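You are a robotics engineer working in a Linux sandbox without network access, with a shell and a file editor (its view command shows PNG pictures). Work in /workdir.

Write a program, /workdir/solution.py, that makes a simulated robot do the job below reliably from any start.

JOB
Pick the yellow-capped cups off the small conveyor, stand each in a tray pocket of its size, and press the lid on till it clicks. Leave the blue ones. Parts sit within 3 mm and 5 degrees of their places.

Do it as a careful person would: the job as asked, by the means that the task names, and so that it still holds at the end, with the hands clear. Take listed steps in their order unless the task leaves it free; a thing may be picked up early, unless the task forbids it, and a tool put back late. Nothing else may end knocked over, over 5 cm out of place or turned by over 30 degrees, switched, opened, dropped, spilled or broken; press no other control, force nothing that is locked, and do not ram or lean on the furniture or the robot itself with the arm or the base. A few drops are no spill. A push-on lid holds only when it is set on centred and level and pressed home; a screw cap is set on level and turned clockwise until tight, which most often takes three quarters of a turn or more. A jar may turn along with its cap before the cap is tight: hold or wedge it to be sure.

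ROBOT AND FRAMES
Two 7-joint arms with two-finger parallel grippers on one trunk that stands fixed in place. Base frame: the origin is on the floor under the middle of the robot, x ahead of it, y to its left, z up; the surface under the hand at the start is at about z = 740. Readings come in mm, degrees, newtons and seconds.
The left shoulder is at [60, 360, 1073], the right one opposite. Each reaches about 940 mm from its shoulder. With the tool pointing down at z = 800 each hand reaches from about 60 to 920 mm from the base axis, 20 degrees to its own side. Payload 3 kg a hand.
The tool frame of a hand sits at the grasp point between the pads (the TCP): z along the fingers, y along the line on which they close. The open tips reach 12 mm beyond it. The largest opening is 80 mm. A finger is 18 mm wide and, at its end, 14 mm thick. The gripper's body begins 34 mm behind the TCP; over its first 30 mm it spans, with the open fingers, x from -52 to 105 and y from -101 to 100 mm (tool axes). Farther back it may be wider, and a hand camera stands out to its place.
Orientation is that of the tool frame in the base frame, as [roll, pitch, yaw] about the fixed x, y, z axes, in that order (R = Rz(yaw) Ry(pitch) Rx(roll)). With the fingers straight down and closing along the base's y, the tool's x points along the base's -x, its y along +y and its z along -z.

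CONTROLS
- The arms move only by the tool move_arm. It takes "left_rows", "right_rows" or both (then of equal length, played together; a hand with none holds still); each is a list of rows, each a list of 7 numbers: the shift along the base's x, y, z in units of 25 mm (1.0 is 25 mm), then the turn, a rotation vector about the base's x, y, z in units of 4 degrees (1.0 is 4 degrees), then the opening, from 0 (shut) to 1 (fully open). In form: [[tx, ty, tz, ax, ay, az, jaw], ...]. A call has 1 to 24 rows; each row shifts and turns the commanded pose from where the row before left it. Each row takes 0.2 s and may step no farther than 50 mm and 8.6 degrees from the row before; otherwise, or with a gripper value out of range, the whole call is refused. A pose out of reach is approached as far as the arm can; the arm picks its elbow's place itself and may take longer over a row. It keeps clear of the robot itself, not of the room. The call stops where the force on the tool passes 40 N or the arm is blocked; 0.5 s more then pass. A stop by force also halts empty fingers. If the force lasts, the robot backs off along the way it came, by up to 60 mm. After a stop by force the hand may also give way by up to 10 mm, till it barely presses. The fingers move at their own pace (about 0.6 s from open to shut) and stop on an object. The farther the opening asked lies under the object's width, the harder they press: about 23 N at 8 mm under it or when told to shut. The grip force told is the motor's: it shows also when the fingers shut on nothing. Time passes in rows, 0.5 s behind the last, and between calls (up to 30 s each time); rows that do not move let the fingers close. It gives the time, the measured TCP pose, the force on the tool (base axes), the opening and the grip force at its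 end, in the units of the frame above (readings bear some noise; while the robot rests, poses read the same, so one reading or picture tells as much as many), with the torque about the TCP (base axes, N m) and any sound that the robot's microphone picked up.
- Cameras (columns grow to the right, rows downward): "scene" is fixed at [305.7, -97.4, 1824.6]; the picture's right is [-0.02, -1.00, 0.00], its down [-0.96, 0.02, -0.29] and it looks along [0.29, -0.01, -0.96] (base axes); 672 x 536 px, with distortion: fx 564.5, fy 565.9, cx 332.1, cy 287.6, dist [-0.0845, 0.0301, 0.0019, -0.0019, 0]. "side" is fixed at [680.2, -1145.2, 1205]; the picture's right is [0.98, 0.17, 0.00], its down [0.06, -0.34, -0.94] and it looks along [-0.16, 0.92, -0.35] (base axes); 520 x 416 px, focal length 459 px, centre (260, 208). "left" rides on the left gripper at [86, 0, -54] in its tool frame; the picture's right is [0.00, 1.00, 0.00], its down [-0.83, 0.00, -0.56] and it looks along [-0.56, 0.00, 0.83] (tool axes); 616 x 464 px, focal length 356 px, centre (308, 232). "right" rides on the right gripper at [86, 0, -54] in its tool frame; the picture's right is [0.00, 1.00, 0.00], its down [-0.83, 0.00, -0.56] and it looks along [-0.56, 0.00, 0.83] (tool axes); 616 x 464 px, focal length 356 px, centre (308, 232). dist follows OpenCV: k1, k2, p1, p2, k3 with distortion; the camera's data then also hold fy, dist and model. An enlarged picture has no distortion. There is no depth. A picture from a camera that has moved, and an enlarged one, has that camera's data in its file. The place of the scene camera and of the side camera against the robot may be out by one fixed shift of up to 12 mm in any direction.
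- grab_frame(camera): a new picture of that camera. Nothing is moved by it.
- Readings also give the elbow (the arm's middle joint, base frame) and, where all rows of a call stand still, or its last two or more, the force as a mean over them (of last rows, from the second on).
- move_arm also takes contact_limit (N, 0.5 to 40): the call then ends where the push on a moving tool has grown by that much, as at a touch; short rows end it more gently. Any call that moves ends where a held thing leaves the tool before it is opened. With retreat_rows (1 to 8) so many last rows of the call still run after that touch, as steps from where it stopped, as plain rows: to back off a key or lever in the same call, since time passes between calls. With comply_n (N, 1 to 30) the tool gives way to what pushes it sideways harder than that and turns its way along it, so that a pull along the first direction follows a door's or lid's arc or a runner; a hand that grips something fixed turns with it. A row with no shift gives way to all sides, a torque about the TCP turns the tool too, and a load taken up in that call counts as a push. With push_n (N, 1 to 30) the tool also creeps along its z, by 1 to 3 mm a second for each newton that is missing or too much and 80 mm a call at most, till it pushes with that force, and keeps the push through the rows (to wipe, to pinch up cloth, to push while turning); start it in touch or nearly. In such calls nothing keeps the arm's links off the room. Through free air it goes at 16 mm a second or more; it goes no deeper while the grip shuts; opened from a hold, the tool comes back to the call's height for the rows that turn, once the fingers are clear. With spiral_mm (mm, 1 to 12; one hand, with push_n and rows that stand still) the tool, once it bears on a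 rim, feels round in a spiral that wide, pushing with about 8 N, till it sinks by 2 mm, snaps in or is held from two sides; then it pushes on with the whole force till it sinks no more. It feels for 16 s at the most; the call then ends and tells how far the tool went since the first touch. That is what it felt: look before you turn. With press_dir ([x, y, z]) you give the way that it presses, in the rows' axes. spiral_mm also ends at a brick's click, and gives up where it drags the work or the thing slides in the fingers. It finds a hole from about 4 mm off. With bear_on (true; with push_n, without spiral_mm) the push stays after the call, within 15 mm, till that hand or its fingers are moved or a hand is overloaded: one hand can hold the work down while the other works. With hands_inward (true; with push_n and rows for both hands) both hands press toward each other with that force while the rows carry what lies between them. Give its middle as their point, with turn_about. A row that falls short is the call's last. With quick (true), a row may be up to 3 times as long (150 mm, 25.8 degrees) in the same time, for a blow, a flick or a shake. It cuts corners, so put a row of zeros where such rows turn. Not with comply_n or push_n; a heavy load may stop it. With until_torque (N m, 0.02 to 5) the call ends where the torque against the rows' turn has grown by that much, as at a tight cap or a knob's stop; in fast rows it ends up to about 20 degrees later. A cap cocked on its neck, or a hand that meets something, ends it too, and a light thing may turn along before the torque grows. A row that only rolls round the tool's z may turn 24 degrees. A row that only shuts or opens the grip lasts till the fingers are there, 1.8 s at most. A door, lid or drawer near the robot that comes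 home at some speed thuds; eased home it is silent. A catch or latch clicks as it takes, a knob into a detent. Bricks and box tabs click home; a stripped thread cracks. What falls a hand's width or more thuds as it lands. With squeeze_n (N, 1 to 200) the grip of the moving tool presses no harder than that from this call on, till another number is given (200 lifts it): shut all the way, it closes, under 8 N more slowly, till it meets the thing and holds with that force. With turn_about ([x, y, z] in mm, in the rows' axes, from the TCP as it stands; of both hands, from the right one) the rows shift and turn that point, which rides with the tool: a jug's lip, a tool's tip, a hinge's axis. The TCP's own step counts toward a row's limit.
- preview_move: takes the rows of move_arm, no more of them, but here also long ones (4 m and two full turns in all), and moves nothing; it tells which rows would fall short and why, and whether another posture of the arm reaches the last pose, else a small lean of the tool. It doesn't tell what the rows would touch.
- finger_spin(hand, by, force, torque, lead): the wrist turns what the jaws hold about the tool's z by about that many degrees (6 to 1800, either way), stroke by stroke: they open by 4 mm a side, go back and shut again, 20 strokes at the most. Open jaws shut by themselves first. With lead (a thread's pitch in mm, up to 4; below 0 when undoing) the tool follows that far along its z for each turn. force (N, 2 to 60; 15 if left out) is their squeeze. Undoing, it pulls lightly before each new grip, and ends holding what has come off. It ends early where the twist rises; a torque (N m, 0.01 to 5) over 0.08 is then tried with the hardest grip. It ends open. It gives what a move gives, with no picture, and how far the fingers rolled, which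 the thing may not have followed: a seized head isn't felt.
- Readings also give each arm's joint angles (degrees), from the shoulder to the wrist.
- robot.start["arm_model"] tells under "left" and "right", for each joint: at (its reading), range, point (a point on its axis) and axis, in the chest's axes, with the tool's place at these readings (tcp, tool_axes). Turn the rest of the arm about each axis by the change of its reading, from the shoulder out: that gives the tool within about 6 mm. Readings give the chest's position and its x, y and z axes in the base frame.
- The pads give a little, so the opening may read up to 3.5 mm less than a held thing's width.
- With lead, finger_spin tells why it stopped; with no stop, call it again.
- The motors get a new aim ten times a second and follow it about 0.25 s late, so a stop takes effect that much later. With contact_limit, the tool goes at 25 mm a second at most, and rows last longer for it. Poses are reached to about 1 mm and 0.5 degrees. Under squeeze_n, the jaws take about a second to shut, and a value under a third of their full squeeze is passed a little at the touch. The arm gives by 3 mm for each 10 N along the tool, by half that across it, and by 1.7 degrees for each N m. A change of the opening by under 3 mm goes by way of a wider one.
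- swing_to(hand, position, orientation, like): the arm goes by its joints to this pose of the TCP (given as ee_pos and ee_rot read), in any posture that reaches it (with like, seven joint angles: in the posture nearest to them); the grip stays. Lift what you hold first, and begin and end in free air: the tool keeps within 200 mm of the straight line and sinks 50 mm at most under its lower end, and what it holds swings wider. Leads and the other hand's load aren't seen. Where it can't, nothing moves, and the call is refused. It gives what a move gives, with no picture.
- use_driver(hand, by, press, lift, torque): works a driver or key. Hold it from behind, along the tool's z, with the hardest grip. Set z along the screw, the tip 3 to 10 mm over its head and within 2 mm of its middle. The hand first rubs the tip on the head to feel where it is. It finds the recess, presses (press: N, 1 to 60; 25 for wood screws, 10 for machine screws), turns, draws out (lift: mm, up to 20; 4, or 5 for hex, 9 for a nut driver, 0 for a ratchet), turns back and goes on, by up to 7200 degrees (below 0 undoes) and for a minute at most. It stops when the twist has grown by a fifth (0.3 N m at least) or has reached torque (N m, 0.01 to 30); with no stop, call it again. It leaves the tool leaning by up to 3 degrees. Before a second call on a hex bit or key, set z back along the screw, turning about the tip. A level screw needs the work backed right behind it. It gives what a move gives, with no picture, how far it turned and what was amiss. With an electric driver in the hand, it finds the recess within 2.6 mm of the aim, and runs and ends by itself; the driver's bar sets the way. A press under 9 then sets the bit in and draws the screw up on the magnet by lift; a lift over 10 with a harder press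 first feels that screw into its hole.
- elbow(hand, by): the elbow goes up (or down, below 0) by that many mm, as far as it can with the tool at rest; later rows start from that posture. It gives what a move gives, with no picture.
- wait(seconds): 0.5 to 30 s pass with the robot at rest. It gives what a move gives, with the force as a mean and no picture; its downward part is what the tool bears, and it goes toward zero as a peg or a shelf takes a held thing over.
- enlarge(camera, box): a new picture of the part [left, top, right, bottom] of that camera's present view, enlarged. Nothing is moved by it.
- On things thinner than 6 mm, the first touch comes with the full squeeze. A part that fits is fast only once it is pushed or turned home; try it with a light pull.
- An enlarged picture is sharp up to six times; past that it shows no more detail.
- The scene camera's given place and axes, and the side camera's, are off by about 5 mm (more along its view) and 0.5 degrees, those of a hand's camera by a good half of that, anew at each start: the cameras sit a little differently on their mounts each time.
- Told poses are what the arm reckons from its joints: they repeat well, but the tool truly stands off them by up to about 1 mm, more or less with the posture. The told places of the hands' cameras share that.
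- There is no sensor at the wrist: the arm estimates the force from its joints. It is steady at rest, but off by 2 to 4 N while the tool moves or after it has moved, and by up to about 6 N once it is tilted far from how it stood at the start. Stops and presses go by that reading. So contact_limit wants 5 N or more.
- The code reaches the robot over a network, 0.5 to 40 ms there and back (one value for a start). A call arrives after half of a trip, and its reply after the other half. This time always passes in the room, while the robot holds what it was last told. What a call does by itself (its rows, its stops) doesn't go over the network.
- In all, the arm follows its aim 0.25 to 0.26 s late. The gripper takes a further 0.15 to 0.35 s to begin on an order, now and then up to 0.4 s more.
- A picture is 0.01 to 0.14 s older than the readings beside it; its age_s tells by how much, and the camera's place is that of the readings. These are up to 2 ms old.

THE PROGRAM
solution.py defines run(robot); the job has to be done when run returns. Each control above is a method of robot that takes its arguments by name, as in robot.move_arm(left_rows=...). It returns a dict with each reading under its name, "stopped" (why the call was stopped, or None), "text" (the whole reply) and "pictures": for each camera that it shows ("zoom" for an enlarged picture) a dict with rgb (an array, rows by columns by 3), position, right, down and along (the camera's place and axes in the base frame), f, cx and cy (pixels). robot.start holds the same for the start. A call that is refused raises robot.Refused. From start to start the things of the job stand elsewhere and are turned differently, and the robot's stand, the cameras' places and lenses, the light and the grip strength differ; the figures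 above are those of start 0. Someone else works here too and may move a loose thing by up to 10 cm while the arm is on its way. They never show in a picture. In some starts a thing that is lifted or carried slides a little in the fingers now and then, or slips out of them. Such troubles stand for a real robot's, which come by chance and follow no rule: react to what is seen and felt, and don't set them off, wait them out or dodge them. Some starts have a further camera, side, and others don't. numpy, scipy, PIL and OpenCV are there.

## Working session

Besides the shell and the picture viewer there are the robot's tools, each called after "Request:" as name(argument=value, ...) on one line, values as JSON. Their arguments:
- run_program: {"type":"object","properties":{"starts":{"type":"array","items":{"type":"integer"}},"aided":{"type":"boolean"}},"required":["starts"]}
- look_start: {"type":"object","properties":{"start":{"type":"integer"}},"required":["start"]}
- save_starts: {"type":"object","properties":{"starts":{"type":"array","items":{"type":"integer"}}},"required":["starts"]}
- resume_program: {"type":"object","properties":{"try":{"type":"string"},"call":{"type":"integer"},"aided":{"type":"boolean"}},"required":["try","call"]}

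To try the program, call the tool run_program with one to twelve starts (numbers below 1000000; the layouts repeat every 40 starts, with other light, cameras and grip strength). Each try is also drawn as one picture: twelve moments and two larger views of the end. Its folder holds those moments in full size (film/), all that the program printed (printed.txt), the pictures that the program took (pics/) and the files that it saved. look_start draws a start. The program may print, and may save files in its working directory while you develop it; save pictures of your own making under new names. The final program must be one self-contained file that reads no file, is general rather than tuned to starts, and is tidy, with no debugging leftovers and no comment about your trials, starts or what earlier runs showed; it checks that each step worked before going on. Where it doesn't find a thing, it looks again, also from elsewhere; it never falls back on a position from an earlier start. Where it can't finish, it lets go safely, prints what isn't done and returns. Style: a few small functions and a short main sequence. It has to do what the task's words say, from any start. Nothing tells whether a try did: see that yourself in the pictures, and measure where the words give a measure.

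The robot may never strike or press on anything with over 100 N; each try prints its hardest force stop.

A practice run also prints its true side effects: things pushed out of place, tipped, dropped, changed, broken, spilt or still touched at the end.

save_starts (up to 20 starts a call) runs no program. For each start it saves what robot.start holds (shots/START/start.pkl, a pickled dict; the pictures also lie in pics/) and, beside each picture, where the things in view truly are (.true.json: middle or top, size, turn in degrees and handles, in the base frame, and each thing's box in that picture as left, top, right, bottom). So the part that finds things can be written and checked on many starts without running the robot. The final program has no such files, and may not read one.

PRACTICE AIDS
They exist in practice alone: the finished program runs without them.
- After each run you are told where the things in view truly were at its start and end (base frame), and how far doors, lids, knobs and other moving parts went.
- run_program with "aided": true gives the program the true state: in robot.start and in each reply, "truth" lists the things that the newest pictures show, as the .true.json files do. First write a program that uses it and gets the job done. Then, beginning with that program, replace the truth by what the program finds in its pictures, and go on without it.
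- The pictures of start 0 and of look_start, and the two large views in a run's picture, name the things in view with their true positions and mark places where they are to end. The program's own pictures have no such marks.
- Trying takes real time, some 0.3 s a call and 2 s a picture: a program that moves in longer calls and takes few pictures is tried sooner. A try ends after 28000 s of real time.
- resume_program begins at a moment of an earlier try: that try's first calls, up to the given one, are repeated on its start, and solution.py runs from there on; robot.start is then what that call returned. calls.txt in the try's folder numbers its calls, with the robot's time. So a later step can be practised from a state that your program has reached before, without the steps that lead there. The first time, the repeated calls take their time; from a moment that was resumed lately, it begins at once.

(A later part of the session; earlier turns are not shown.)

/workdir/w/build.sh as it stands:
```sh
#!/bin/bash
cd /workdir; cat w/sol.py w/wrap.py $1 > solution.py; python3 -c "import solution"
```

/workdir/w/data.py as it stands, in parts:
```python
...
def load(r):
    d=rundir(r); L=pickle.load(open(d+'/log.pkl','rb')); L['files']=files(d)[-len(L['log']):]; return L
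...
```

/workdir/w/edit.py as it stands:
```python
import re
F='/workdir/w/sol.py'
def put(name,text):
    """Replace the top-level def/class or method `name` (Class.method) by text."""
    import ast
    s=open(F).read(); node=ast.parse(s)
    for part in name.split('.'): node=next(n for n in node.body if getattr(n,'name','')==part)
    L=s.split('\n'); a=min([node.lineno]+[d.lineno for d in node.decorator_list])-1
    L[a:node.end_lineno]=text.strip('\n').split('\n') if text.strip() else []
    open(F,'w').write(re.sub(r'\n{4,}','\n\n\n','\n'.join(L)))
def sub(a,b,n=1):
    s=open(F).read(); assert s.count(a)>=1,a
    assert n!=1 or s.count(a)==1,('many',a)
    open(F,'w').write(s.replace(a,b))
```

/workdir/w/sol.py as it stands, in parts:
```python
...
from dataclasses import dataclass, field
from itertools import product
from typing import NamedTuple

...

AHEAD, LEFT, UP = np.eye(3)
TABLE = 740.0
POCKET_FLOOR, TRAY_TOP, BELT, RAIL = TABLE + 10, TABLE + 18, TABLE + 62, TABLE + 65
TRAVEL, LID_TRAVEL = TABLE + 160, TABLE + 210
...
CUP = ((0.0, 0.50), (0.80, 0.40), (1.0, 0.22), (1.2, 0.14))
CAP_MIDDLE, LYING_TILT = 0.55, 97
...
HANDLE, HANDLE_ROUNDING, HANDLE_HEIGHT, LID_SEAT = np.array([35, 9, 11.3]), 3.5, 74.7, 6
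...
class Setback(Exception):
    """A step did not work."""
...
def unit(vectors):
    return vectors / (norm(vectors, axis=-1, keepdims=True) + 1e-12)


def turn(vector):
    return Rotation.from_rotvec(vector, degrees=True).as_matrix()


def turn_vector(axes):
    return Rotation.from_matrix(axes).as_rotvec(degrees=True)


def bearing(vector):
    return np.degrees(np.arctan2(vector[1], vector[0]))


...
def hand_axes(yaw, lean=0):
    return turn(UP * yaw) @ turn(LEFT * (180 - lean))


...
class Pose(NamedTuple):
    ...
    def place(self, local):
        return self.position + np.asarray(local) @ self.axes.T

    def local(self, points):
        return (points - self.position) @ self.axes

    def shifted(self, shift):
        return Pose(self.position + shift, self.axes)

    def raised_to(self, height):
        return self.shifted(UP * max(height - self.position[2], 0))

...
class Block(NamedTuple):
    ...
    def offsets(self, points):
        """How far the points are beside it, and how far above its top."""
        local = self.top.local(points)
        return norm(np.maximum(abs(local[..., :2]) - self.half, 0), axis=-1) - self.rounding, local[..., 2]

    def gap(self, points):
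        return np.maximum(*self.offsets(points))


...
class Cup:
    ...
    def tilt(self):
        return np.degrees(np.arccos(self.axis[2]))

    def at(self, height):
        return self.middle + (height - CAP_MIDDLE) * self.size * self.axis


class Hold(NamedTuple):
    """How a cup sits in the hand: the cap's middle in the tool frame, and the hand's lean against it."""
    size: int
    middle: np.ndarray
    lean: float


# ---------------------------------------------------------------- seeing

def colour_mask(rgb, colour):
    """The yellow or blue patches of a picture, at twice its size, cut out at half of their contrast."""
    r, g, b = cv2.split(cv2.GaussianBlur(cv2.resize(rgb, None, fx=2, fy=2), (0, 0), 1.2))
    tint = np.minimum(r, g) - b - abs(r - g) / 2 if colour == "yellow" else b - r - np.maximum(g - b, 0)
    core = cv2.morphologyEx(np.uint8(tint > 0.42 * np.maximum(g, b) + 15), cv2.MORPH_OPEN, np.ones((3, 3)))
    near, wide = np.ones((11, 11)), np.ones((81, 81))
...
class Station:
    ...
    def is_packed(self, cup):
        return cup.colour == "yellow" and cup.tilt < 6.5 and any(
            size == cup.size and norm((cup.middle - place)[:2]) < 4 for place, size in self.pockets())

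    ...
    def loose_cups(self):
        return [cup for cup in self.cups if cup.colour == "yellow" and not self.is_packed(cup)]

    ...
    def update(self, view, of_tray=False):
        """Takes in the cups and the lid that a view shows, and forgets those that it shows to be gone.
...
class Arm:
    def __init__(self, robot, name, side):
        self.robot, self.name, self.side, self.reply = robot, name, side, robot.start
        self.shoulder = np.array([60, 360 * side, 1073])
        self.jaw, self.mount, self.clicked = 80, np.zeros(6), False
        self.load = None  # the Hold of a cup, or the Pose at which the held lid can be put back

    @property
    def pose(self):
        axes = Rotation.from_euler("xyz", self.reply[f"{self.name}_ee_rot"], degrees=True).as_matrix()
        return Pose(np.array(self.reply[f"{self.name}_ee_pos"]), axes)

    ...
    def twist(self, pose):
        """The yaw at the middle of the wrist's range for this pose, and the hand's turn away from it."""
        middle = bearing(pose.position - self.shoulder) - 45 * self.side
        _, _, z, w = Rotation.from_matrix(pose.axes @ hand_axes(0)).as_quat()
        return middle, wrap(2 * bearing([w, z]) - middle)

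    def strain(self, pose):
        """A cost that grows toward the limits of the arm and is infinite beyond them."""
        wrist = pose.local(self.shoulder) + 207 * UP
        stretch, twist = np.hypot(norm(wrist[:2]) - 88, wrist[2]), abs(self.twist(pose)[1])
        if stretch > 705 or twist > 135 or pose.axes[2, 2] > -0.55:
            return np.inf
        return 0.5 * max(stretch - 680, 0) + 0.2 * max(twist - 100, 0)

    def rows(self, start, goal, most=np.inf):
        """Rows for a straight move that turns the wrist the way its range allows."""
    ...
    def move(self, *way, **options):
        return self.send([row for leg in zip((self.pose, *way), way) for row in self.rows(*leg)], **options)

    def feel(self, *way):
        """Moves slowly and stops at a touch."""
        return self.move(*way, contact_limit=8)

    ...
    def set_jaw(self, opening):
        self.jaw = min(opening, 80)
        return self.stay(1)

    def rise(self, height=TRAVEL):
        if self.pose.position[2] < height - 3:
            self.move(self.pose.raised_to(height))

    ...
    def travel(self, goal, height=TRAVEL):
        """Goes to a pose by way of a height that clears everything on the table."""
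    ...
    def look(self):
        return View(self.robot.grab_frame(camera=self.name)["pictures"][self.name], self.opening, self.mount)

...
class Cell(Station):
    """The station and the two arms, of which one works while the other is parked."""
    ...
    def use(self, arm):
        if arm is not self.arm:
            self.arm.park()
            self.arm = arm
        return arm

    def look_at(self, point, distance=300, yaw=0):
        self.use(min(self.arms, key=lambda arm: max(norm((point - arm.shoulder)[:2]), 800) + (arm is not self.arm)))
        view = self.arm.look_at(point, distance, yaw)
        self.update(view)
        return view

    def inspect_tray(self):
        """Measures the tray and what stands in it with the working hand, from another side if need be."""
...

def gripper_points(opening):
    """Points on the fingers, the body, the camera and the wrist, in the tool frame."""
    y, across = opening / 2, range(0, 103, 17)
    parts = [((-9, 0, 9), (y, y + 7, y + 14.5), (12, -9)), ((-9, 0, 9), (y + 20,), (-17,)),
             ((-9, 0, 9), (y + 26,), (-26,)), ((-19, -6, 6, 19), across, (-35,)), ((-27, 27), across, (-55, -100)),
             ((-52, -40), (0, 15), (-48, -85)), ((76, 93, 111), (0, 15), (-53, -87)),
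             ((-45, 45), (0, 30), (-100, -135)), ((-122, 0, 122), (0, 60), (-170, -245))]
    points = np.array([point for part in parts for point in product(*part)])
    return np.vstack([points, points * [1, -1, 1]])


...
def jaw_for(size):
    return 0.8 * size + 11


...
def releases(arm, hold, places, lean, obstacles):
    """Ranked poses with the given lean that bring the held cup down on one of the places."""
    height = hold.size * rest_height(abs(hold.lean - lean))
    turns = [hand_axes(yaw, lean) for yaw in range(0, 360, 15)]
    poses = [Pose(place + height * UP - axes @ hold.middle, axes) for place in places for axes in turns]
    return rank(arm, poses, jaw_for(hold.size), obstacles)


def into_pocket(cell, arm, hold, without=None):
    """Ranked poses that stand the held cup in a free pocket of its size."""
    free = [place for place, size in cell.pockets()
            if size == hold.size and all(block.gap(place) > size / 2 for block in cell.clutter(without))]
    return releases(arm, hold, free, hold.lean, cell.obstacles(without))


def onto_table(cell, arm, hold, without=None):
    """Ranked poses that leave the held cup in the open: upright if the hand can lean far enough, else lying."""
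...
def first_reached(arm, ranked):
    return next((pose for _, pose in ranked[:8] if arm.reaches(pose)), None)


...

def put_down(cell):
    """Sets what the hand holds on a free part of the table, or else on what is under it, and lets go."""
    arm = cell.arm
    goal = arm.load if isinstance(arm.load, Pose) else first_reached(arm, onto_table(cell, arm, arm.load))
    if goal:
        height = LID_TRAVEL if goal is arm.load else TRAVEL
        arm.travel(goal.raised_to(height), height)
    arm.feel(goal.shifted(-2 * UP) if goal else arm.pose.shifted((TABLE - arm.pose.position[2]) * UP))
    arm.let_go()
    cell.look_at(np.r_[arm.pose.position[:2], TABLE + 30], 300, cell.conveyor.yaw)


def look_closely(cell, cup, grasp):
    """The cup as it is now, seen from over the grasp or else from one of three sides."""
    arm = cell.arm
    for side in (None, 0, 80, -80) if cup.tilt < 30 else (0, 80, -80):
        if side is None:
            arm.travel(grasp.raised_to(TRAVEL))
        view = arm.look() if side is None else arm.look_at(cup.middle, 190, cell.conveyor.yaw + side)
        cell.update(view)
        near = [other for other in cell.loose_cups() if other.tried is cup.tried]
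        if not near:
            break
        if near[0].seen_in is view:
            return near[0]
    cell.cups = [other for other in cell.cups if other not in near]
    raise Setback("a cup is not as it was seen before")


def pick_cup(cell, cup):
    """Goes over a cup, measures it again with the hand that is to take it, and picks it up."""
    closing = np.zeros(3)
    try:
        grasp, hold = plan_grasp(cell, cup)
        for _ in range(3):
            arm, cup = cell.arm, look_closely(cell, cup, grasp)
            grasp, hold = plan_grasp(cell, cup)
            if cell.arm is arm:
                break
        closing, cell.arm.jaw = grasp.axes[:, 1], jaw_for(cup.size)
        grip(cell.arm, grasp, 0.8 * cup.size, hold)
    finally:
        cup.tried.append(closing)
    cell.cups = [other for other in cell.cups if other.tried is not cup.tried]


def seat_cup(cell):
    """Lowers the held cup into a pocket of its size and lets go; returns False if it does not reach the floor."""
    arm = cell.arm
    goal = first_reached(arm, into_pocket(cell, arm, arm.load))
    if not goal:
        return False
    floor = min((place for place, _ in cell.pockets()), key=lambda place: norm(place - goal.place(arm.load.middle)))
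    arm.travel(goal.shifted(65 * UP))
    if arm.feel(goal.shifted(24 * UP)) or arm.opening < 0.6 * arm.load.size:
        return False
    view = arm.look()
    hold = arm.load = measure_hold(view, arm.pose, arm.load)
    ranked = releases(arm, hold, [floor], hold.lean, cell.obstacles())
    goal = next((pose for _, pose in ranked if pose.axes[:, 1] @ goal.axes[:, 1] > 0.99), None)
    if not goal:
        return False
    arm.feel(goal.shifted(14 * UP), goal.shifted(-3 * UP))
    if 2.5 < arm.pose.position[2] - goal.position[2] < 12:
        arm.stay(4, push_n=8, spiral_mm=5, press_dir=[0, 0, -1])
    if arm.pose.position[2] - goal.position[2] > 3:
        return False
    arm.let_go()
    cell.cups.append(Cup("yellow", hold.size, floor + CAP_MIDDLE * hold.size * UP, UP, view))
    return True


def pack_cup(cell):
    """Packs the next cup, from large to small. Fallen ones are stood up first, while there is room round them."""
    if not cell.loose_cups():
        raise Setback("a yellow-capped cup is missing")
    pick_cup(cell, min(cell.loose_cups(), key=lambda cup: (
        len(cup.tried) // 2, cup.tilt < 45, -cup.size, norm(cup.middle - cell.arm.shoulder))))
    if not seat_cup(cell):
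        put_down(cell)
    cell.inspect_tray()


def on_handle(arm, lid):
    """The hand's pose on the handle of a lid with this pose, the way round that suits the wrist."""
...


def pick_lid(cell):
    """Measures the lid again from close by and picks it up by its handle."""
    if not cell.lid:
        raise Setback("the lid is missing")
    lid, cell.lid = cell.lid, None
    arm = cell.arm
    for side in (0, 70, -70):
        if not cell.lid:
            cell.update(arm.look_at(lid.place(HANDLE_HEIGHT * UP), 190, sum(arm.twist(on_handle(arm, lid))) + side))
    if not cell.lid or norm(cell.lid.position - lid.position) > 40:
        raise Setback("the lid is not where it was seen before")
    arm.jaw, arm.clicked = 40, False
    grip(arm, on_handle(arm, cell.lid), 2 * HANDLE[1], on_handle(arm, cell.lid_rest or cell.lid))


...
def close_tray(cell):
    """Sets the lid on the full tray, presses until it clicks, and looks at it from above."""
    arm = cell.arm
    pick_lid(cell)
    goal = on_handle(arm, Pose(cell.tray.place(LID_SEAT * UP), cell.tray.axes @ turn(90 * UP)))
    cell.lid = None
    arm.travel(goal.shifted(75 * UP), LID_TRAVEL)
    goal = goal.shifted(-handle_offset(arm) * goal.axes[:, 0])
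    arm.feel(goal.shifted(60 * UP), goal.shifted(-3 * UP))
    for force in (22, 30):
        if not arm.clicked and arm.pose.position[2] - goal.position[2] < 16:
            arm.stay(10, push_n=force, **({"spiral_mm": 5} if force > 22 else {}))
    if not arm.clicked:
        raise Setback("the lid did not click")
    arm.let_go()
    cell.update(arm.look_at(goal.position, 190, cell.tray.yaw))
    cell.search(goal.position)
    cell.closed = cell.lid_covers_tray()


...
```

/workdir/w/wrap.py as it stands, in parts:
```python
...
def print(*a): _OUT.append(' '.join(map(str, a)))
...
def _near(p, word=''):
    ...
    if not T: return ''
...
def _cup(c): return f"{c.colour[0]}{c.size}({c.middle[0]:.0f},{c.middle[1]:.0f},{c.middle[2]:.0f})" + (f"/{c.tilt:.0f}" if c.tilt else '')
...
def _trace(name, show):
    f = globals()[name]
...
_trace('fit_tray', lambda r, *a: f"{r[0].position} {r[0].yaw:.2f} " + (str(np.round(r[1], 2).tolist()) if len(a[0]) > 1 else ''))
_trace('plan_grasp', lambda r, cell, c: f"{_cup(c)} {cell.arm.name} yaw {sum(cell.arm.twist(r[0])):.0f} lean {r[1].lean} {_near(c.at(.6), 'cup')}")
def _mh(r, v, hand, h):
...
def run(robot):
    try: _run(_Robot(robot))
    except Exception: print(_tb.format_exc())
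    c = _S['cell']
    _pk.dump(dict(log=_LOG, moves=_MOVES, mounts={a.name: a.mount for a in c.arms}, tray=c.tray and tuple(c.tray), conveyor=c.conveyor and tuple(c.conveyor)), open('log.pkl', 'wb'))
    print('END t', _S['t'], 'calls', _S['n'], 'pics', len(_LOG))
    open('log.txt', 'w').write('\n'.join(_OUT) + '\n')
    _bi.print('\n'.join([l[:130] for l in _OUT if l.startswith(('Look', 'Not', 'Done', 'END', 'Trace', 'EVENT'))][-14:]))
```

```bash
cd /workdir/w; export OMP_NUM_THREADS=1; cp sol.py sol_v2.py; python3 - <<'EOF'
from edit import *
sub("from itertools import product\n","from functools import cache\nfrom itertools import product\n")
sub('''        return self.middle + (height - CAP_MIDDLE) * self.size * self.axis
''','''        return self.middle + (height - CAP_MIDDLE) * self.size * self.axis

    def span(self, hand):
        """From where to where the cup lies between the fingers of a hand, along the line on which they close."""
        heights, ring = np.linspace(0, 1.2, 13)[:, None, None], CIRCLE @ self.axes.T
        x, y, z = hand.local(self.at(heights) + self.size * np.interp(heights, *zip(*CUP)) * ring).T
        return np.percentile(y[(abs(x) < 11) & (z < 13)], (0, 100))
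''')
sub('''        return np.degrees(np.arccos(self.axis[2]))
''','''        return np.degrees(np.arccos(self.axis[2]))

    @property
    def axes(self):
        return turn(UP * bearing(self.axis)) @ turn(LEFT * self.tilt)
''')
sub("AHEAD, LEFT, UP = np.eye(3)\n","AHEAD, LEFT, UP = np.eye(3)\nCIRCLE = np.array([(np.cos(a), np.sin(a), 0) for a in np.radians(range(0, 360, 15))])\n")
sub("def gripper_points(opening):","@cache\ndef gripper_points(opening):")
put('rank','''
def rank(arm, poses, opening_at, obstacles, leeway=3):
    """The poses that are within reach and touch nothing, as (cost, pose), the roomiest and easiest first.

    A pose is raised by up to the leeway where the hand would graze something.
    """
    poses = [pose for pose in poses if arm.strain(pose) < np.inf]
    if not poses:
        return []
    points = np.array([pose.place(gripper_points(round(opening_at(pose)))) for pose in poses])
    near = [block for block in obstacles if block.gap(points[:, 0]).min() < 220]
    beside, above = np.stack([block.offsets(points) for block in near], axis=1)
    lifts = np.where(beside < 1.5, 1.5 - above, 0).max(axis=(0, 2), initial=0)
    gaps = np.maximum(beside, above + lifts[:, None]).min(axis=2)
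    costs = 0.3 * (np.maximum(10 - gaps, 0) ** 2).sum(axis=0) + 4 * lifts
    costs += [arm.strain(pose) + norm(turn_vector(pose.axes.T @ arm.pose.axes)) / 30 for pose in poses]
    return [(costs[k], poses[k].shifted(lifts[k] * UP)) for k in np.argsort(costs) if lifts[k] <= leeway]
''')
put('grasps','''
def untried_first(cup, ranked):
    """Ranks grasps anew, so that one unlike those that have failed, and near the cup's middle, comes first."""
    def cost(pose):
        return 100 * sum(abs(pose.axes[:, 1] @ way) > 0.93 for way in cup.tried) + 3 * abs(pose.local(cup.middle)[0])

    return sorted(((base + cost(pose), pose) for base, pose in ranked), key=lambda choice: choice[0])


def cap_grasps(arm, cup, lean, obstacles):
    """Ranked poses that close squarely across the cap, with the hand leaning against the cup's axis."""
    lying = cup.tilt > 45
    height = max(0.62 * cup.size, 20 if lying else 23 + min(abs(lean) / 8, 2))
    poses = [Pose(cup.at(height / cup.size), cup.axes @ hand_axes(yaw, lean)) for yaw in range(0, 360, 10)]
    leeway = 7 if lying else 0.8 * cup.size + 6 - height
    return untried_first(cup, rank(arm, poses, lambda _: jaw_for(cup.size), obstacles, leeway))


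def rough_grasps(arm, cup, obstacles):
    """Ranked poses that close on any part of the cup, from any side."""
    poses = [Pose(cup.at(height), hand_axes(yaw, lean))
             for height, yaw, lean in product((0.2, 0.55, 0.95, 1.3), range(0, 360, 10), (-25, 0, 20))]
    poses = [pose.shifted(cup.span(pose).mean() * pose.axes[:, 1]) for pose in poses]
    return untried_first(cup, rank(arm, poses, lambda pose: np.ptp(cup.span(pose)) + 6, obstacles, leeway=11))
''')
sub("return rank(arm, poses, jaw_for(hold.size), obstacles)","return rank(arm, poses, lambda _: jaw_for(hold.size), obstacles)")
sub('''    lean: float

''','''    lean: float


class Grasp(NamedTuple):
    pose: Pose
    opening: float
    widths: tuple  # between these the fingers have to stop
    load: object  # the Hold of a cup, or the Pose at which the hand can put the lid back

''')
sub("        self.load = None  # the Hold of a cup, or the Pose at which the held lid can be put back\n","")
sub("self.jaw, self.mount, self.clicked = 80, np.zeros(6), False","self.jaw, self.mount, self.load, self.clicked = 80, np.zeros(6), None, False")
put('plan_grasp','''
def plan_cap_grasp(cell, cup):
    """Chooses the arm and the grasp with which the cup can be both taken by its cap and put down."""
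    obstacles, plans = cell.obstacles(without=cup), []
    for lean, arm in product(sorted(range(-110, 111, 5), key=abs), cell.arms):
        if plans and abs(lean) > abs(plans[0][-1]) + 25:
            break
        if takes := cap_grasps(arm, cup, lean, obstacles):
            hold = Hold(cup.size, takes[0][1].local(cup.middle), lean)
            if puts := into_pocket(cell, arm, hold, cup) or onto_table(cell, arm, hold, cup):
                cost = takes[0][0] + puts[0][0] + abs(lean) + 12 * (arm is not cell.arm)
                plans.append((cost, arm, takes, puts, lean))
    for _, arm, takes, puts, lean in sorted(plans, key=lambda plan: plan[0]):
        cell.change_to(arm)
        if (pose := first_reached(arm, takes)) and first_reached(arm, puts):
            hold = Hold(cup.size, pose.local(cup.middle) * [1, 0, 1], lean)
            return Grasp(pose, jaw_for(cup.size), (0.8 * cup.size - 4, 0.8 * cup.size + 2.5), hold)
    return None


def plan_rough_grasp(cell, cup):
    """Chooses the arm and a grasp that will do to lift a hemmed-in cup into the open."""
    plans = [(takes, arm) for arm in cell.arms if (takes := rough_grasps(arm, cup, cell.obstacles(without=cup)))]
    for takes, arm in sorted(plans, key=lambda plan: plan[0][0][0] + 30 * (plan[1] is not cell.arm)):
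        cell.change_to(arm)
        if pose := first_reached(arm, takes):
            lean = LYING_TILT * (cup.tilt > 45) - np.degrees(np.arcsin(pose.axes[2, 0]))
            return Grasp(pose, 2 * abs(cup.span(pose)).max() + 6, (3, 70), Hold(cup.size, pose.local(cup.middle), lean))
    return None


def plan_grasp(cell, cup):
    return (len(cup.tried) % 4 < 3 and plan_cap_grasp(cell, cup)) or plan_rough_grasp(cell, cup)
''')
sub('''    def look_at(self, point, distance=300, yaw=0):''','''    def change_to(self, arm):
        """Goes on with this arm. The two reckon their places a little differently, so it measures the tray anew."""
        if arm is not self.arm:
            self.use(arm)
            self.inspect_tray()

    def look_at(self, point, distance=300, yaw=0):''')
put('grip','''
def grip(arm, grasp):
    """Lowers the open fingers round a thing, shuts them and lifts it; sets it back if the grip is not sound."""
    across, arm.jaw = grasp.pose.axes[:, 1], grasp.opening
    clear = grasp.pose.shifted(30 * unit(UP - across[2] * across))
    arm.travel(clear.raised_to(TRAVEL))
    touched = arm.feel(clear, grasp.pose) and norm(arm.pose.position - grasp.pose.position) > 3
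    if not touched and not arm.set_jaw(0) and grasp.widths[0] < arm.opening < grasp.widths[1]:
        arm.load, width = grasp.load, arm.opening
        arm.move(clear)
        if arm.opening > min(width - 2, grasp.widths[0]):
            return
        arm.feel(grasp.pose)
    arm.load = None
    arm.set_jaw(grasp.opening)
    arm.move(arm.pose.shifted(clear.position - grasp.pose.position))
    raise Setback("the hand met something on the way down" if touched else "the grip did not hold")
''')
sub("""        arm.load, width = grasp.load, arm.opening
        arm.move(clear)
        if arm.opening > min(width - 2, grasp.widths[0]):""","""        arm.load = grasp.load
        arm.move(clear)
        if arm.opening > grasp.widths[0]:""")
put('look_closely','''
def look_closely(cell, cup, grasp):
    """The cup as it is now, seen from over the grasp or else from one of three sides."""
    arm = cell.arm
    for side in (None, 0, 80, -80) if grasp and cup.tilt < 30 else (0, 80, -80):
        if side is None:
            arm.travel(grasp.pose.raised_to(TRAVEL))
        view = arm.look() if side is None else arm.look_at(cup.middle, 190, cell.conveyor.yaw + side)
        cell.update(view)
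        near = [other for other in cell.cups if other.tried is cup.tried]
        if not near:
            break
        if near[0].seen_in is view or cell.is_packed(near[0]):
            return near[0]
    cell.cups = [other for other in cell.cups if other not in near]
    raise Setback("a cup is not as it was seen before")
''')
put('pick_cup','''
def pick_cup(cell, cup):
    """Goes over a cup, measures it again with the hand that is to take it, and picks it up if there is room."""
    grasp = plan_grasp(cell, cup)
    for _ in range(3):
        arm, cup = cell.arm, look_closely(cell, cup, grasp)
        grasp = plan_grasp(cell, cup)
        if cell.arm is arm:
            break
    if grasp:
        cup.tried.append(grasp.pose.axes[:, 1])
        grip(cell.arm, grasp)
        cell.cups = [other for other in cell.cups if other.tried is not cup.tried]
        overhang = np.clip(cell.conveyor.local(cup.middle)[0] + 90, 0, None)  # not along above the other cups
        cell.arm.travel(grasp.pose.shifted(-overhang * cell.conveyor.axes[:, 0]).raised_to(TRAVEL))
    return bool(grasp)
''')
put('pack_cup','''
def make_room(cell, cup):
    """Moves the yellow-capped cup that stands closest to a hemmed-in one out of the way."""
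    near = [other for other in cell.cups if other.colour == "yellow" and 20 < norm(other.middle - cup.middle) < 75]
    if not any(pick_cup(cell, other) for other in sorted(near, key=lambda other: norm(other.middle - cup.middle))):
        cup.tried.append(UP)
        raise Setback("there is no room to grip a cup")
    put_down(cell)


def pack_cup(cell):
    """Packs the next cup, from large to small. Fallen ones are stood up first, while there is room round them."""
    if not cell.loose_cups():
        raise Setback("a yellow-capped cup is missing")
    cup = min(cell.loose_cups(), key=lambda cup: (
        len(cup.tried) // 3, cup.tilt < 20, -cup.size, norm(cup.middle - cell.arm.shoulder)))
    if not pick_cup(cell, cup):
        make_room(cell, cup)
    elif not seat_cup(cell):
        put_down(cell)
    cell.inspect_tray()
''')
sub("""    goal = first_reached(arm, into_pocket(cell, arm, arm.load))
    if not goal:""","""    goal = first_reached(arm, into_pocket(cell, arm, arm.load))
    if not goal or arm.opening < 0.6 * arm.load.size:""")
sub("""    arm.jaw, arm.clicked = 40, False
    grip(arm, on_handle(arm, cell.lid), 2 * HANDLE[1], on_handle(arm, cell.lid_rest or cell.lid))""","""    grip(arm, Grasp(on_handle(arm, cell.lid), 40, (14, 21), on_handle(arm, cell.lid_rest or cell.lid)))
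    cell.lid, arm.clicked = None, False""")
sub("""    cell.lid = None
    arm.travel(goal.shifted(75""","""    arm.travel(goal.shifted(75""")
sub("""        cell.lid = None
        put_down(cell)
        cell.inspect_tray()
    elif arm is not cell.arm:
        cell.use(arm)
        cell.inspect_tray()
""","""        put_down(cell)
        cell.inspect_tray()
    elif arm is not cell.arm:
        cell.change_to(arm)
""")
s=open('wrap.py').read()
import re
s=re.sub(r"_trace\('plan_grasp'.*\n","""_trace('plan_grasp', lambda r, cell, c: f"{_cup(c)} az {bearing(c.axis):.0f} {cell.arm.name} " + (f"{'ROUGH ' * (r.widths[0] == 3)}yaw {sum(cell.arm.twist(r.pose)):.0f} lean {r.load.lean:.0f} at {r.load.middle} op {r.opening:.0f}" if r else 'NONE') + f" {_near(c.at(.6), 'cup')}")\n""",s)
s=s.replace("[l[:130] for l in _OUT if l.startswith(('Look', 'Not', 'Done', 'END', 'Trace', 'EVENT'))][-14:]","[l[:130] for l in _OUT if l.startswith(('Not', 'Done', 'END', 'Trace'))]")
open('wrap.py','w').write(s)
EOF
cat > brief.sh <<'EOF'
#!/bin/bash
# key events of runs
for d in "$@"; do for r in /workdir/runs/$d; do echo "== $(basename $r)"; grep -n "^Look\|^Not\|^Done\|^END\|^Trace\|^EVENT\|ROUGH\|NONE\|passed its limit\|blocked\|PLAN_GRASP.*)/[0-9][0-9]" $r/log.txt | cut -c1-${W:-150}; done; done
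EOF
chmod +x brief.sh; ./build.sh; for s in 21 22 23; do grep -n "EVENT\|slipped" ../runs/015_start$s/log.txt | cut -c1-120 | head -12; tail -3 ../runs/015_start$s/log.txt | cut -c1-100; done; grep -n -B1 "no room" ../runs/015_start23/log.txt | head; grep -n "PIC.*inspect_tray" ../runs/015_start23/log.txt | head -20 | cut -c1-30 | tr '\n' ' '
```

```text
52:EVENT test drop cup 3
55:Looking again: what the hand held has slipped out.
73:EVENT slide small blue-capped cup [-116.2  -34.3   80.5] tilt 0 t 93.7
75:Looking again: what the hand held has slipped out.
172:EVENT test drop cup 8
174:EVENT moved medium yellow-capped cup [653.0, -155.0, 760.0] [657.0, -132.0, 755.0] tilt 97 t 191.8
176:Looking again: what the hand held has slipped out.
218:EVENT slide medium yellow-capped cup [ 1.  -5.9  0.9] tilt 0 t 229.8
241:EVENT test drop cup 3
244:Looking again: what the hand held has slipped out.
Not done: there is no room to grip a cup. 2 pockets are empty and the lid is not on.
  #362 t502 l 20  [329.9, 618.4, 1033.7] [-179.7, 0.0, -180.0] F [1.1, -2.4, -3.0] op 79.9  
END t 502.4 calls 362 pics 89
165:EVENT test drop cup 14
168:Looking again: what the hand held has slipped out.
205:EVENT test drop cup 6
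208:Looking again: what the hand held has slipped out.
Not done: there is no room to grip a cup. 2 pockets are empty and the lid is not on.
  #283 t374 r 13  [329.4, -620.8, 1032.3] [179.9, 0.2, 179.9] F [1.9, 0.4, -0.3] op 79.9  
END t 373.8 calls 283 pics 76
77:EVENT test drop cup 10
79:EVENT moved large yellow-capped cup [546.0, -55.0, 759.0] [540.0, -57.0, 759.0] tilt 97 t 109.9
81:Looking again: what the hand held has slipped out.
118:EVENT test drop cup 1
119:EVENT moved medium yellow-capped cup [767.0, 14.0, 854.0] [934.0, -5.0, 766.0] tilt 8 t 144.3
121:EVENT moved medium yellow-capped cup [934.0, -5.0, 766.0] [943.0, -4.0, 761.0] tilt 0 t 145.4
123:Looking again: what the hand held has slipped out.
319:EVENT test drop cup 2
322:Looking again: what the hand held has slipped out.
539:EVENT moved medium yellow-capped cup [755.0, -370.0, 823.0] [760.0, -395.0, 823.0] tilt 0 t 567.3
Not done: a yellow-capped cup is missing. 2 pockets are empty and the lid is not on.
  #1301 t2017 l 9  [329.0, 620.2, 1033.2] [-179.5, -0.2, -179.8] F [-0.6, -2.4, -0.5] op 80.1  
END t 2016.7 calls 1301 pics 552
90-   seen y28(729,-191,818) b28(744,-266,818)/5 | loose 7 missing 7 lid [473.9  38.2 740. ] 0.0
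91:Looking again: there is no room to grip a cup.
--
99-   seen y28(729,-191,818) | loose 7 missing 7 lid [473.9  38.2 740. ] 0.0
100:Looking again: there is no room to grip a cup.
--
562-   seen y28(728,-190,819)/7 y36(544,-58,756)/98 b36(746,-71,823)/5 b28(742,-264,820)/4 | loose 6 missing 6 lid [474.9  37.3 740. ] 0.0
563:Looking again: there is no room to grip a cup.
--
571-   seen y28(729,-190,818) b28(744,-265,819)/5 | loose 6 missing 6 lid [474.9  37.3 740. ] 0.0
60:  #51 PIC 16 inspect_tray 65:  #54 PIC 17 inspect_tray 88:  #73 PIC 20 inspect_tray 97:  #78 PIC 22 inspect_tray 106:  #83 PIC 24 inspect_tray 129:  #101 PIC 27 inspect_tray 328:  #240 PIC 87 inspect_tray 510:  #363 PIC 145 inspect_tra 531:  #383 PIC 148 inspect_tra 545:  #392 PIC 151 inspect_tra 569:  #407 PIC 158 inspect_tra 578:  #412 PIC 160 inspect_tra 600:  #427 PIC 166 inspect_tra 782:  #550 PIC 224 inspect_tra 803:  #570 PIC 227 inspect_tra 824:  #590 PIC 230 inspect_tra 845:  #610 PIC 233 inspect_tra 866:  #630 PIC 236 inspect_tra 875:  #635 PIC 238 inspect_tra 1071:  #770 PIC 297 inspect_tr 
```

Request:
resume_program(try="015_start21", call=362, aided=true)

```text
start 21: the program ran to its end; ended at 839 s after 188 calls; force stops 0; side effects: none; picture: runs/016_start21/film.png
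truly, at the start (base frame, mm): large yellow-capped cup middle [760.0, 206.0, 828.0], turned -88.0 degrees; large yellow-capped cup middle [732.0, -241.0, 828.0], turned -58.0 degrees; medium yellow-capped cup middle [682.0, 169.0, 826.0], turned -76.0 degrees; medium yellow-capped cup middle [767.0, 23.0, 823.0], turned 155.0 degrees; medium yellow-capped cup middle [761.0, -174.0, 823.0], turned 67.0 degrees; medium yellow-capped cup middle [774.0, -405.0, 823.0], turned 122.0 degrees; small yellow-capped cup middle [757.0, 134.0, 819.0], turned 57.0 degrees; small yellow-capped cup middle [774.0, -503.0, 819.0], turned -97.0 degrees; clear lid middle [487.0, 244.0, 783.0], turned 77.0 degrees; small blue-capped cup middle [747.0, -115.0, 819.0], turned -70.0 degrees; large blue-capped cup middle [757.0, -310.0, 828.0], turned -50.0 degrees; black pocket tray middle [565.0, -120.0, 749.0], turned -90.0 degrees; medium blue-capped cup middle [749.0, 80.0, 823.0], turned -90.0 degrees; cup kit leaflet middle [949.0, -154.0, 873.0], turned -93.0 degrees
truly, at the end (base frame, mm): large yellow-capped cup middle [600.0, -35.0, 776.0], turned -88.0 degrees; large yellow-capped cup middle [541.0, -35.0, 776.0], turned -169.0 degrees; medium yellow-capped cup middle [541.0, -97.0, 771.0], turned -107.0 degrees; medium yellow-capped cup middle [600.0, -95.0, 771.0], turned -105.0 degrees; medium yellow-capped cup middle [541.0, -154.0, 771.0], turned 77.0 degrees; medium yellow-capped cup middle [599.0, -153.0, 771.0], turned 124.0 degrees; small yellow-capped cup middle [540.0, -211.0, 767.0], turned 28.0 degrees; small yellow-capped cup middle [601.0, -211.0, 767.0], turned -130.0 degrees; clear lid middle [566.0, -122.0, 789.0], turned 90.0 degrees; scrap tray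 middle [570.0, -810.0, 757.0], turned -90.0 degrees
Done: the cups are packed and the lid has clicked.
END t 839.0 calls 188 pics 39
```

Request:
resume_program(try="015_start22", call=283, aided=true)

```text
start 22: the program ran to its end; ended at 670 s after 209 calls; force stops 0; side effects: none; picture: runs/017_start22/film.png
truly, at the start (base frame, mm): large yellow-capped cup middle [744.0, 165.0, 828.0], turned -26.0 degrees; large yellow-capped cup middle [729.0, -290.0, 828.0], turned -53.0 degrees; medium yellow-capped cup middle [738.0, 90.0, 823.0], turned -25.0 degrees; medium yellow-capped cup middle [736.0, -25.0, 823.0], turned 2.0 degrees; medium yellow-capped cup middle [759.0, -225.0, 823.0], turned 58.0 degrees; medium yellow-capped cup middle [749.0, -486.0, 823.0], turned 64.0 degrees; small yellow-capped cup middle [757.0, -104.0, 819.0], turned 107.0 degrees; small yellow-capped cup middle [712.0, -544.0, 819.0], turned 25.0 degrees; clear lid middle [497.0, 101.0, 783.0], turned 177.0 degrees; medium blue-capped cup middle [749.0, 30.0, 823.0], turned -90.0 degrees; black pocket tray middle [565.0, -170.0, 749.0], turned -90.0 degrees; small blue-capped cup middle [747.0, -165.0, 819.0], turned -70.0 degrees; large blue-capped cup middle [757.0, -360.0, 828.0], turned -50.0 degrees
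truly, at the end (base frame, mm): large yellow-capped cup middle [601.0, -81.0, 776.0], turned 3.0 degrees; large yellow-capped cup middle [540.0, -80.0, 776.0], turned -54.0 degrees; medium yellow-capped cup middle [540.0, -201.0, 771.0], turned -24.0 degrees; medium yellow-capped cup middle [601.0, -202.0, 771.0], turned -47.0 degrees; medium yellow-capped cup middle [541.0, -144.0, 771.0], turned 101.0 degrees; medium yellow-capped cup middle [600.0, -143.0, 771.0], turned -136.0 degrees; small yellow-capped cup middle [540.0, -256.0, 767.0], turned 87.0 degrees; small yellow-capped cup middle [405.0, -290.0, 757.0], turned 126.0 degrees; clear lid middle [497.0, 101.0, 783.0], turned 177.0 degrees; black pocket tray middle [566.0, -169.0, 749.0], turned -90.0 degrees; large blue-capped cup middle [757.0, -360.0, 828.0], turned -50.0 degrees; small blue-capped cup middle [747.0, -165.0, 819.0], turned -70.0 degrees
Not done: the right arm did not get where it was sent. 1 pockets are empty and the lid is not on.
Traceback (most recent call last):
  File "solution.py", line 1083, in run
    try: _run(_Robot(robot))
         ~~~~^^^^^^^^^^^^^
END t 670.1 calls 209 pics 27
```

```bash
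cd /workdir; W=190 w/brief.sh 016* 017* | head -40; grep -n -B14 -A8 -m1 "did not get" runs/017_start22/log.txt | cut -c1-330; tail -12 runs/017_start22/log.txt | cut -c1-200
```

```text
== 016_start21
43:PLAN_GRASP y36(656,-132,758)/90 az -89 right ROUGH yaw 0 lean 97 at [0.  1.7 0.8] op 50 [true medium y d=[-0.6 -1.6  2.7] tilt 97 yaw 60.0] (2.2s)
47:PLAN_GRASP y36(656,-132,755)/98 az -84 right ROUGH yaw 0 lean 97 at [-1.3  2.9  3.2] op 48 [true medium y d=[-0.3 -2.2  0.1] tilt 97 yaw 60.0] (2.1s)
64:PLAN_GRASP y36(401,-248,756)/95 az -89 right yaw 91 lean -60 at [1.1 0.  5.9] op 40 [true medium y d=[-1.3 -1.4  0.8] tilt 97 yaw 31.0] (1.6s)
68:PLAN_GRASP y36(401,-248,756)/97 az -89 right yaw 91 lean -65 at [-1.7 -0.   2.1] op 40 [true medium y d=[-0.9 -1.7  0.3] tilt 97 yaw 31.0] (1.4s)
75:EVENT slide medium yellow-capped cup [-81.    1.3  77.6] tilt 97 t 621.9
77:Looking again: what the hand held has slipped out.
87:PLAN_GRASP y36(405,-262,756)/94 az -90 right yaw 90 lean -60 at [0.3 0.  4.9] op 40 [true medium y d=[ 0.1 -1.9  1.1] tilt 97 yaw 25.0] (1.3s)
91:PLAN_GRASP y36(405,-263,756)/97 az -89 right yaw 91 lean -65 at [-1.7 -0.   2.1] op 40 [true medium y d=[ 0.5 -2.5  0.3] tilt 97 yaw 25.0] (1.3s)
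108:PLAN_GRASP y36(766,-274,822)/96 az 0 right ROUGH yaw 90 lean 97 at [-0.1  2.8  1.3] op 48 [true large ye d=[4.2 1.9 0.6] tilt 97 yaw -62.0] (1.6s)
112:PLAN_GRASP y44(764,-277,820)/100 az -2 right ROUGH yaw 90 lean 97 at [0.4 4.3 2.8] op 56 [true large ye d=[ 2.1 -1.6 -1.1] tilt 97 yaw -62.0] (1.6s)
129:PLAN_GRASP y44(412,-123,758)/101 az 1 right yaw 1 lean 50 at [2.4 0.  2. ] op 46 [true large ye d=[ 3.7 -1.5 -0.5] tilt 97 yaw -59.0] (1.6s)
133:PLAN_GRASP y44(410,-123,758)/103 az 0 right yaw 0 lean 50 at [2.4 0.  2. ] op 46 [true large ye d=[ 2.1 -1.9 -0.2] tilt 97 yaw -59.0] (1.5s)
215:Done: the cups are packed and the lid has clicked.
217:END t 839.0 calls 188 pics 39
== 017_start22
43:PLAN_GRASP y36(574,-110,776)/90 az -138 right ROUGH yaw 190 lean 97 at [-0.   4.4  0. ] op 49 [true medium y d=[-2.3  0.9  4.3] tilt 90 yaw 133.0] (2.2s)
47:PLAN_GRASP y36(575,-110,772)/88 az -137 right ROUGH yaw 10 lean 97 at [-0.  -4.4  0. ] op 49 [true medium y d=[-1.3  0.9 -0. ] tilt 90 yaw 133.0] (2.5s)
64:PLAN_GRASP y36(402,-288,756)/96 az -132 right yaw 48 lean -65 at [-1.8  0.   1.9] op 40 [true medium y d=[-1.2  1.2  0.5] tilt 97 yaw 123.0] (1.3s)
68:PLAN_GRASP y36(402,-289,756)/96 az -130 right yaw 50 lean -65 at [-1.8 -0.   1.9] op 40 [true medium y d=[-1.4  0.7  0.6] tilt 97 yaw 123.0] (0.8s)
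76:EVENT moved medium yellow-capped cup [406.0, -288.0, 764.0] [403.0, -283.0, 761.0] tilt 0 t 500.7
86:PLAN_GRASP y28(631,-326,751)/101 az 4 right ROUGH yaw 150 lean 72 at [ 2.2 -3.5 14.1] op 39 [true small ye d=[ 2.   2.  -0.9] tilt 97 yaw 94.0] (1.2s)
90:PLAN_GRASP y28(630,-327,752)/104 az 6 right ROUGH yaw 0 lean 117 at [-5.1  1.7 13.6] op 34 [true small ye d=[ 1.1  1.  -0.6] tilt 97 yaw 94.0] (1.3s)
128:PLAN_GRASP y28(407,-171,752)/107 az 10 right yaw 10 lean 70 at [ 1.  -0.   6.1] op 33 [true small ye d=[ 0.3  0.6 -0.2] tilt 97 yaw 90.0] (1.8s)
132:PLAN_GRASP y28(407,-171,752)/104 az 4 right yaw 4 lean 55 at [-0.4 -0.   6.2] op 33 [true small ye d=[ 0.6  0.6 -0.5] tilt 97 yaw 90.0] (1.5s)
145:Looking again: the right arm did not get where it was sent.
150:Looking again: the right arm did not get where it was sent.
155:Looking again: the right arm did not get where it was sent.
160:Looking again: the right arm did not get where it was sent.
165:Looking again: the right arm did not get where it was sent.
170:Looking again: the right arm did not get where it was sent.
175:Looking again: the right arm did not get where it was sent.
180:Looking again: the right arm did not get where it was sent.
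185:Looking again: the right arm did not get where it was sent.
190:Looking again: the right arm did not get where it was sent.
195:Looking again: the right arm did not get where it was sent.
200:Looking again: the right arm did not get where it was sent.
205:Looking again: the right arm did not get where it was sent.
210:Looking again: the right arm did not get where it was sent.
215:Looking again: the right arm did not get where it was sent.
131-   seen y28(407,-171,752)/104 | loose 1 missing 1 lid [496.7 101.4 740. ] 177.0
132-PLAN_GRASP y28(407,-171,752)/104 az 4 right yaw 4 lean 55 at [-0.4 -0.   6.2] op 33 [true small ye d=[ 0.6  0.6 -0.5] tilt 97 yaw 90.0] (1.5s)
133-  #115 t572 r 7  [410.7, -169.4, 900.3] [-179.8, -49.4, -176.5] F [0.6, 0.0, 0.7] op 33.5  
134-  #116 t578 r 4 {'contact_limit': 8} [412.3, -170.4, 755.6] [-179.8, -49.4, -176.5] F [0.7, 0.7, 2.5] op 33.5  
135-  #117 t579 r 1  [412.3, -170.3, 755.7] [-179.8, -49.4, -176.5] F [0.7, 0.8, 3.0] op 21.1  
136-  #118 t580 r 1  [411.6, -171.0, 786.0] [179.8, -49.5, -176.2] F [0.1, 0.5, 1.9] op 21.1  
137-  #119 t581 r 4  [411.8, -169.3, 900.3] [179.8, -49.3, -176.1] F [0.8, -0.6, 0.5] op 21.1  
138-  #121 t585 r 11  [402.4, -288.3, 900.2] [-179.7, 29.9, -179.7] F [-0.1, 0.4, 0.1] op 21.1  
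139-  #122 t591 r 4 {'contact_limit': 8} [402.9, -289.2, 765.0] [-179.8, 30.1, -179.9] F [0.2, 0.4, 0.8] op 21.1 stopped in row 4 (right hand): the force on the tool changed by as much as was asked; the  
140-  #123 t592 r 1  [402.9, -289.2, 765.0] [-179.8, 30.1, -179.9] F [0.3, 0.7, 0.4] op 32.0  
141-  #124 t593 r 4  [402.9, -288.7, 843.5] [179.5, 30.2, 179.7] F [0.4, 0.2, 0.6] op 32.0  
142-  #125 t594 r 2  [402.3, -288.5, 863.4] [179.5, 30.2, 179.7] F [0.7, -0.7, -1.6] op 32.0  
143-  #126 t596 r 5  [403.2, -289.0, 863.7] [179.8, 30.3, 179.8] F [2.3, -1.1, 0.5] op 79.9  
144-  #127 t596 r 4  [403.2, -289.0, 863.6] [179.8, 30.3, 179.8] F [2.4, -1.2, 0.5] op 79.9  
145:Looking again: the right arm did not get where it was sent.
146-  #128 t598 r 5  [403.2, -289.0, 863.6] [179.8, 30.3, 179.8] F [2.6, -0.9, 0.4] op 79.9  
147-  #129 t598 r 1  [403.2, -289.0, 863.6] [179.8, 30.3, 179.8] F [2.4, -0.9, 0.4] op 79.9  
148-  #130 t599 r 5  [403.2, -289.0, 863.6] [179.8, 30.3, 179.8] F [2.1, -1.0, 0.2] op 79.9  
149-  #131 t600 r 4  [403.2, -289.0, 863.6] [179.8, 30.3, 179.8] F [2.4, -1.0, 0.4] op 79.9  
150-Looking again: the right arm did not get where it was sent.
151-  #132 t601 r 5  [403.2, -289.0, 863.6] [179.8, 30.3, 179.8] F [2.4, -0.9, 0.2] op 79.9  
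152-  #133 t602 r 1  [403.2, -289.0, 863.6] [179.8, 30.3, 179.8] F [2.5, -1.0, 0.1] op 79.9  
153-  #134 t603 r 5  [403.2, -289.0, 863.6] [179.8, 30.3, 179.8] F [2.3, -0.9, 0.2] op 79.9  
         ~~~~^^^^^^^^^^^^^^^
  File "solution.py", line 1006, in run
    cell.arm.park()
    ~~~~~~~~~~~~~^^
  File "solution.py", line 572, in park
    self.travel(Pose(self.shoulder + [270, 260 * self.side, -40], hand_axes(0)))
    ~~~~~~~~~~~^^^^^^^^^^^^^^^^^^^^^^^^^^^^^^^^^^^^^^^^^^^^^^^^^^^^^^^^^^^^^^^^^
  File "solution.py", line 569, in travel
    raise Setback(f"the {self.name} arm did not get where it was sent")
<run_path>.Setback: the right arm did not get where it was sent

END t 670.1 calls 209 pics 27
```

```bash
cd /workdir; cat > w/p2.py <<'EOF'

def run(robot):
    import builtins
    P = builtins.print
    c = Cell(robot); a = c.arms[1]
    P(robot.start['right_joint angles'] if 'right_joint angles' in robot.start else robot.start.keys(), robot.start.get('right_elbow'))
    P(robot.preview_move(right_rows=a.rows(a.pose, a.pose.raised_to(900)))['text'][:500])
    a.rise(); P(a.reply['text'][:900])
    try:
        r = robot.swing_to(hand='right', position=[420, -290, 950], orientation=[180, 0, 180]); P(r['text'][:900])
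    except robot.Refused as e: P('refused', e)
EOF
w/build.sh w/p2.py; python3 -c "
import pickle
s=pickle.load(open('shots/0/start.pkl','rb'))
print([j['range'] for j in s['arm_model']['right']['joints']] if 'joints' in s['arm_model']['right'] else s['arm_model']['right'])"
```

```text
{'at': [-48.04, -21.39, -0.08, 143.04, -0.09, 58.27, -48.11], 'range': [[-164.0, 164.0], [-99.0, 99.0], [-164.0, 164.0], [6.0, 174.0], [-164.0, 164.0], [-33.0, 179.0], [-209.0, 119.0]], 'point': [[60.0, -360.0, 0.0], [60.0, -360.0, 0.0], [-17.0, -274.3, 294.2], [34.2, -331.5, 324.3], [281.4, -607.1, 193.0], [281.4, -607.1, 193.0], [340.2, -672.7, 86.2]], 'axis': [[0.0, 0.0, 1.0], [0.7436, 0.6686, 0.0], [-0.2438, 0.2712, 0.9311], [0.7445, 0.6676, 0.0005], [0.5685, -0.6336, -0.5248], [0.744, 0.6682, -0.0008], [0.0003, -0.0016, -1.0]], 'slides': [False, False, False, False, False, False, False], 'tcp': [340.3, -672.9, -13.8], 'tool_axes': [[-1.0, -0.0006, -0.0003], [-0.0006, 1.0, -0.0016], [0.0003, -0.0016, -1.0]]}
```

Request:
resume_program(try="017_start22", call=125, aided=true)

```text
start 22: the program ran to its end; ended at 189 s after 3 calls; force stops 0; side effects: none; picture: runs/018_start22/film.png
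truly, at the start (base frame, mm): large yellow-capped cup middle [744.0, 165.0, 828.0], turned -26.0 degrees; large yellow-capped cup middle [729.0, -290.0, 828.0], turned -53.0 degrees; medium yellow-capped cup middle [738.0, 90.0, 823.0], turned -25.0 degrees; medium yellow-capped cup middle [736.0, -25.0, 823.0], turned 2.0 degrees; medium yellow-capped cup middle [759.0, -225.0, 823.0], turned 58.0 degrees; medium yellow-capped cup middle [749.0, -486.0, 823.0], turned 64.0 degrees; small yellow-capped cup middle [757.0, -104.0, 819.0], turned 107.0 degrees; small yellow-capped cup middle [712.0, -544.0, 819.0], turned 25.0 degrees; clear lid middle [497.0, 101.0, 783.0], turned 177.0 degrees; medium blue-capped cup middle [749.0, 30.0, 823.0], turned -90.0 degrees; black pocket tray middle [565.0, -170.0, 749.0], turned -90.0 degrees; small blue-capped cup middle [747.0, -165.0, 819.0], turned -70.0 degrees; large blue-capped cup middle [757.0, -360.0, 828.0], turned -50.0 degrees
truly, at the end (base frame, mm): large yellow-capped cup middle [600.0, -82.0, 776.0], turned 4.0 degrees; large yellow-capped cup middle [540.0, -82.0, 776.0], turned -53.0 degrees; medium yellow-capped cup middle [540.0, -202.0, 771.0], turned -24.0 degrees; medium yellow-capped cup middle [600.0, -203.0, 771.0], turned -47.0 degrees; medium yellow-capped cup middle [758.0, -207.0, 823.0], turned 58.0 degrees; medium yellow-capped cup middle [749.0, -486.0, 823.0], turned 64.0 degrees; small yellow-capped cup middle [757.0, -104.0, 819.0], turned 107.0 degrees; small yellow-capped cup middle [712.0, -544.0, 819.0], turned 25.0 degrees; clear lid middle [497.0, 101.0, 783.0], turned 177.0 degrees; black pocket tray middle [565.0, -170.0, 749.0], turned -90.0 degrees; large blue-capped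 cup middle [757.0, -360.0, 828.0], turned -50.0 degrees; small blue-capped cup middle [747.0, -165.0, 819.0], turned -70.0 degrees
[24.2, 47.6, -16.3, 86.4, 15.9, 48.2, 2.6] [331.1, -263.0, 1227.9]
every row is in reach
time: 185.9
left_ee_pos: [331.6, 620.4, 1033.0]
left_ee_rot: [179.9, -0.2, 179.6]
left_wrist_force: [2.7, -2.0, -0.9]
left_wrist_torque: [0.2, 0.2, -0.19]
left_opening: 79.9
left_grasp_force: 0.0
left_joint angles: [-79.3, -33.3, 34.6, 151.7, 21.1, 58.6, -61.1]
left_elbow: [84.1, 236.0, 1373.9]
right_ee_pos: [757.5, -224.0, 900.3]
right_ee_rot: [-179.9, 0.3, 179.8]
right_wrist_force: [-0.7, -1.6, 1.1]
right_wrist_torque: [0.42, -0.14, 0.03]
right_opening: 79.9
right_grasp_force: 0.1
right_joint angles: [25.0, 40.4, -17.5, 87.0, 13.7, 54.5, 3.8]
right_elbow: [309.9, -271.0, 1262.9]
right joints allow a turn about the tool's z of: [130.0, -240.0]
chest position: [0.2, 0.1, 1072.8]
chest axes: [[1.0, 0.0, 0.0], [0.0, 1.0, 0.0], [0.0, 0.0, 1.0]]
time: 188.7
left_ee_pos: [331.5, 620.4, 1033.1]
left_ee_rot: [179.9, -0.2, 179.6]
left_wrist_force: [1.9, -1.4, -0.4]
left_wrist_torque: [0.17, 0.07, -0.07]
left_opening: 79.9
left_grasp_force: 0.1
left_joint angles: [-79.3, -33.3, 34.5, 151.7, 21.1, 58.6, -61.1]
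left_elbow: [84.1, 236.0, 1373.9]
right_ee_pos: [419.6, -290.1, 950.3]
right_ee_rot: [180.0, 0.1, -180.0]
right_wrist_force: [1.5, -0.5, 0.1]
right_wrist_torque: [0.13, 0.04, 0.01]
right_opening: 79.9
right_grasp_force: 0.0
right_joint angles: [-9.4, -21.7, 22.2, 159.9, 12.3, 40.9, 2.0]
right_elbow: [19.9, -322.0, 1395.1]
chest position: [0.1, 0.1, 1072.8]
chest axes: [[1.0, -0.0001, 0.0001], [0.0001, 1.0, 0.0], [-0.0001, 0.0, 1.0]]
```

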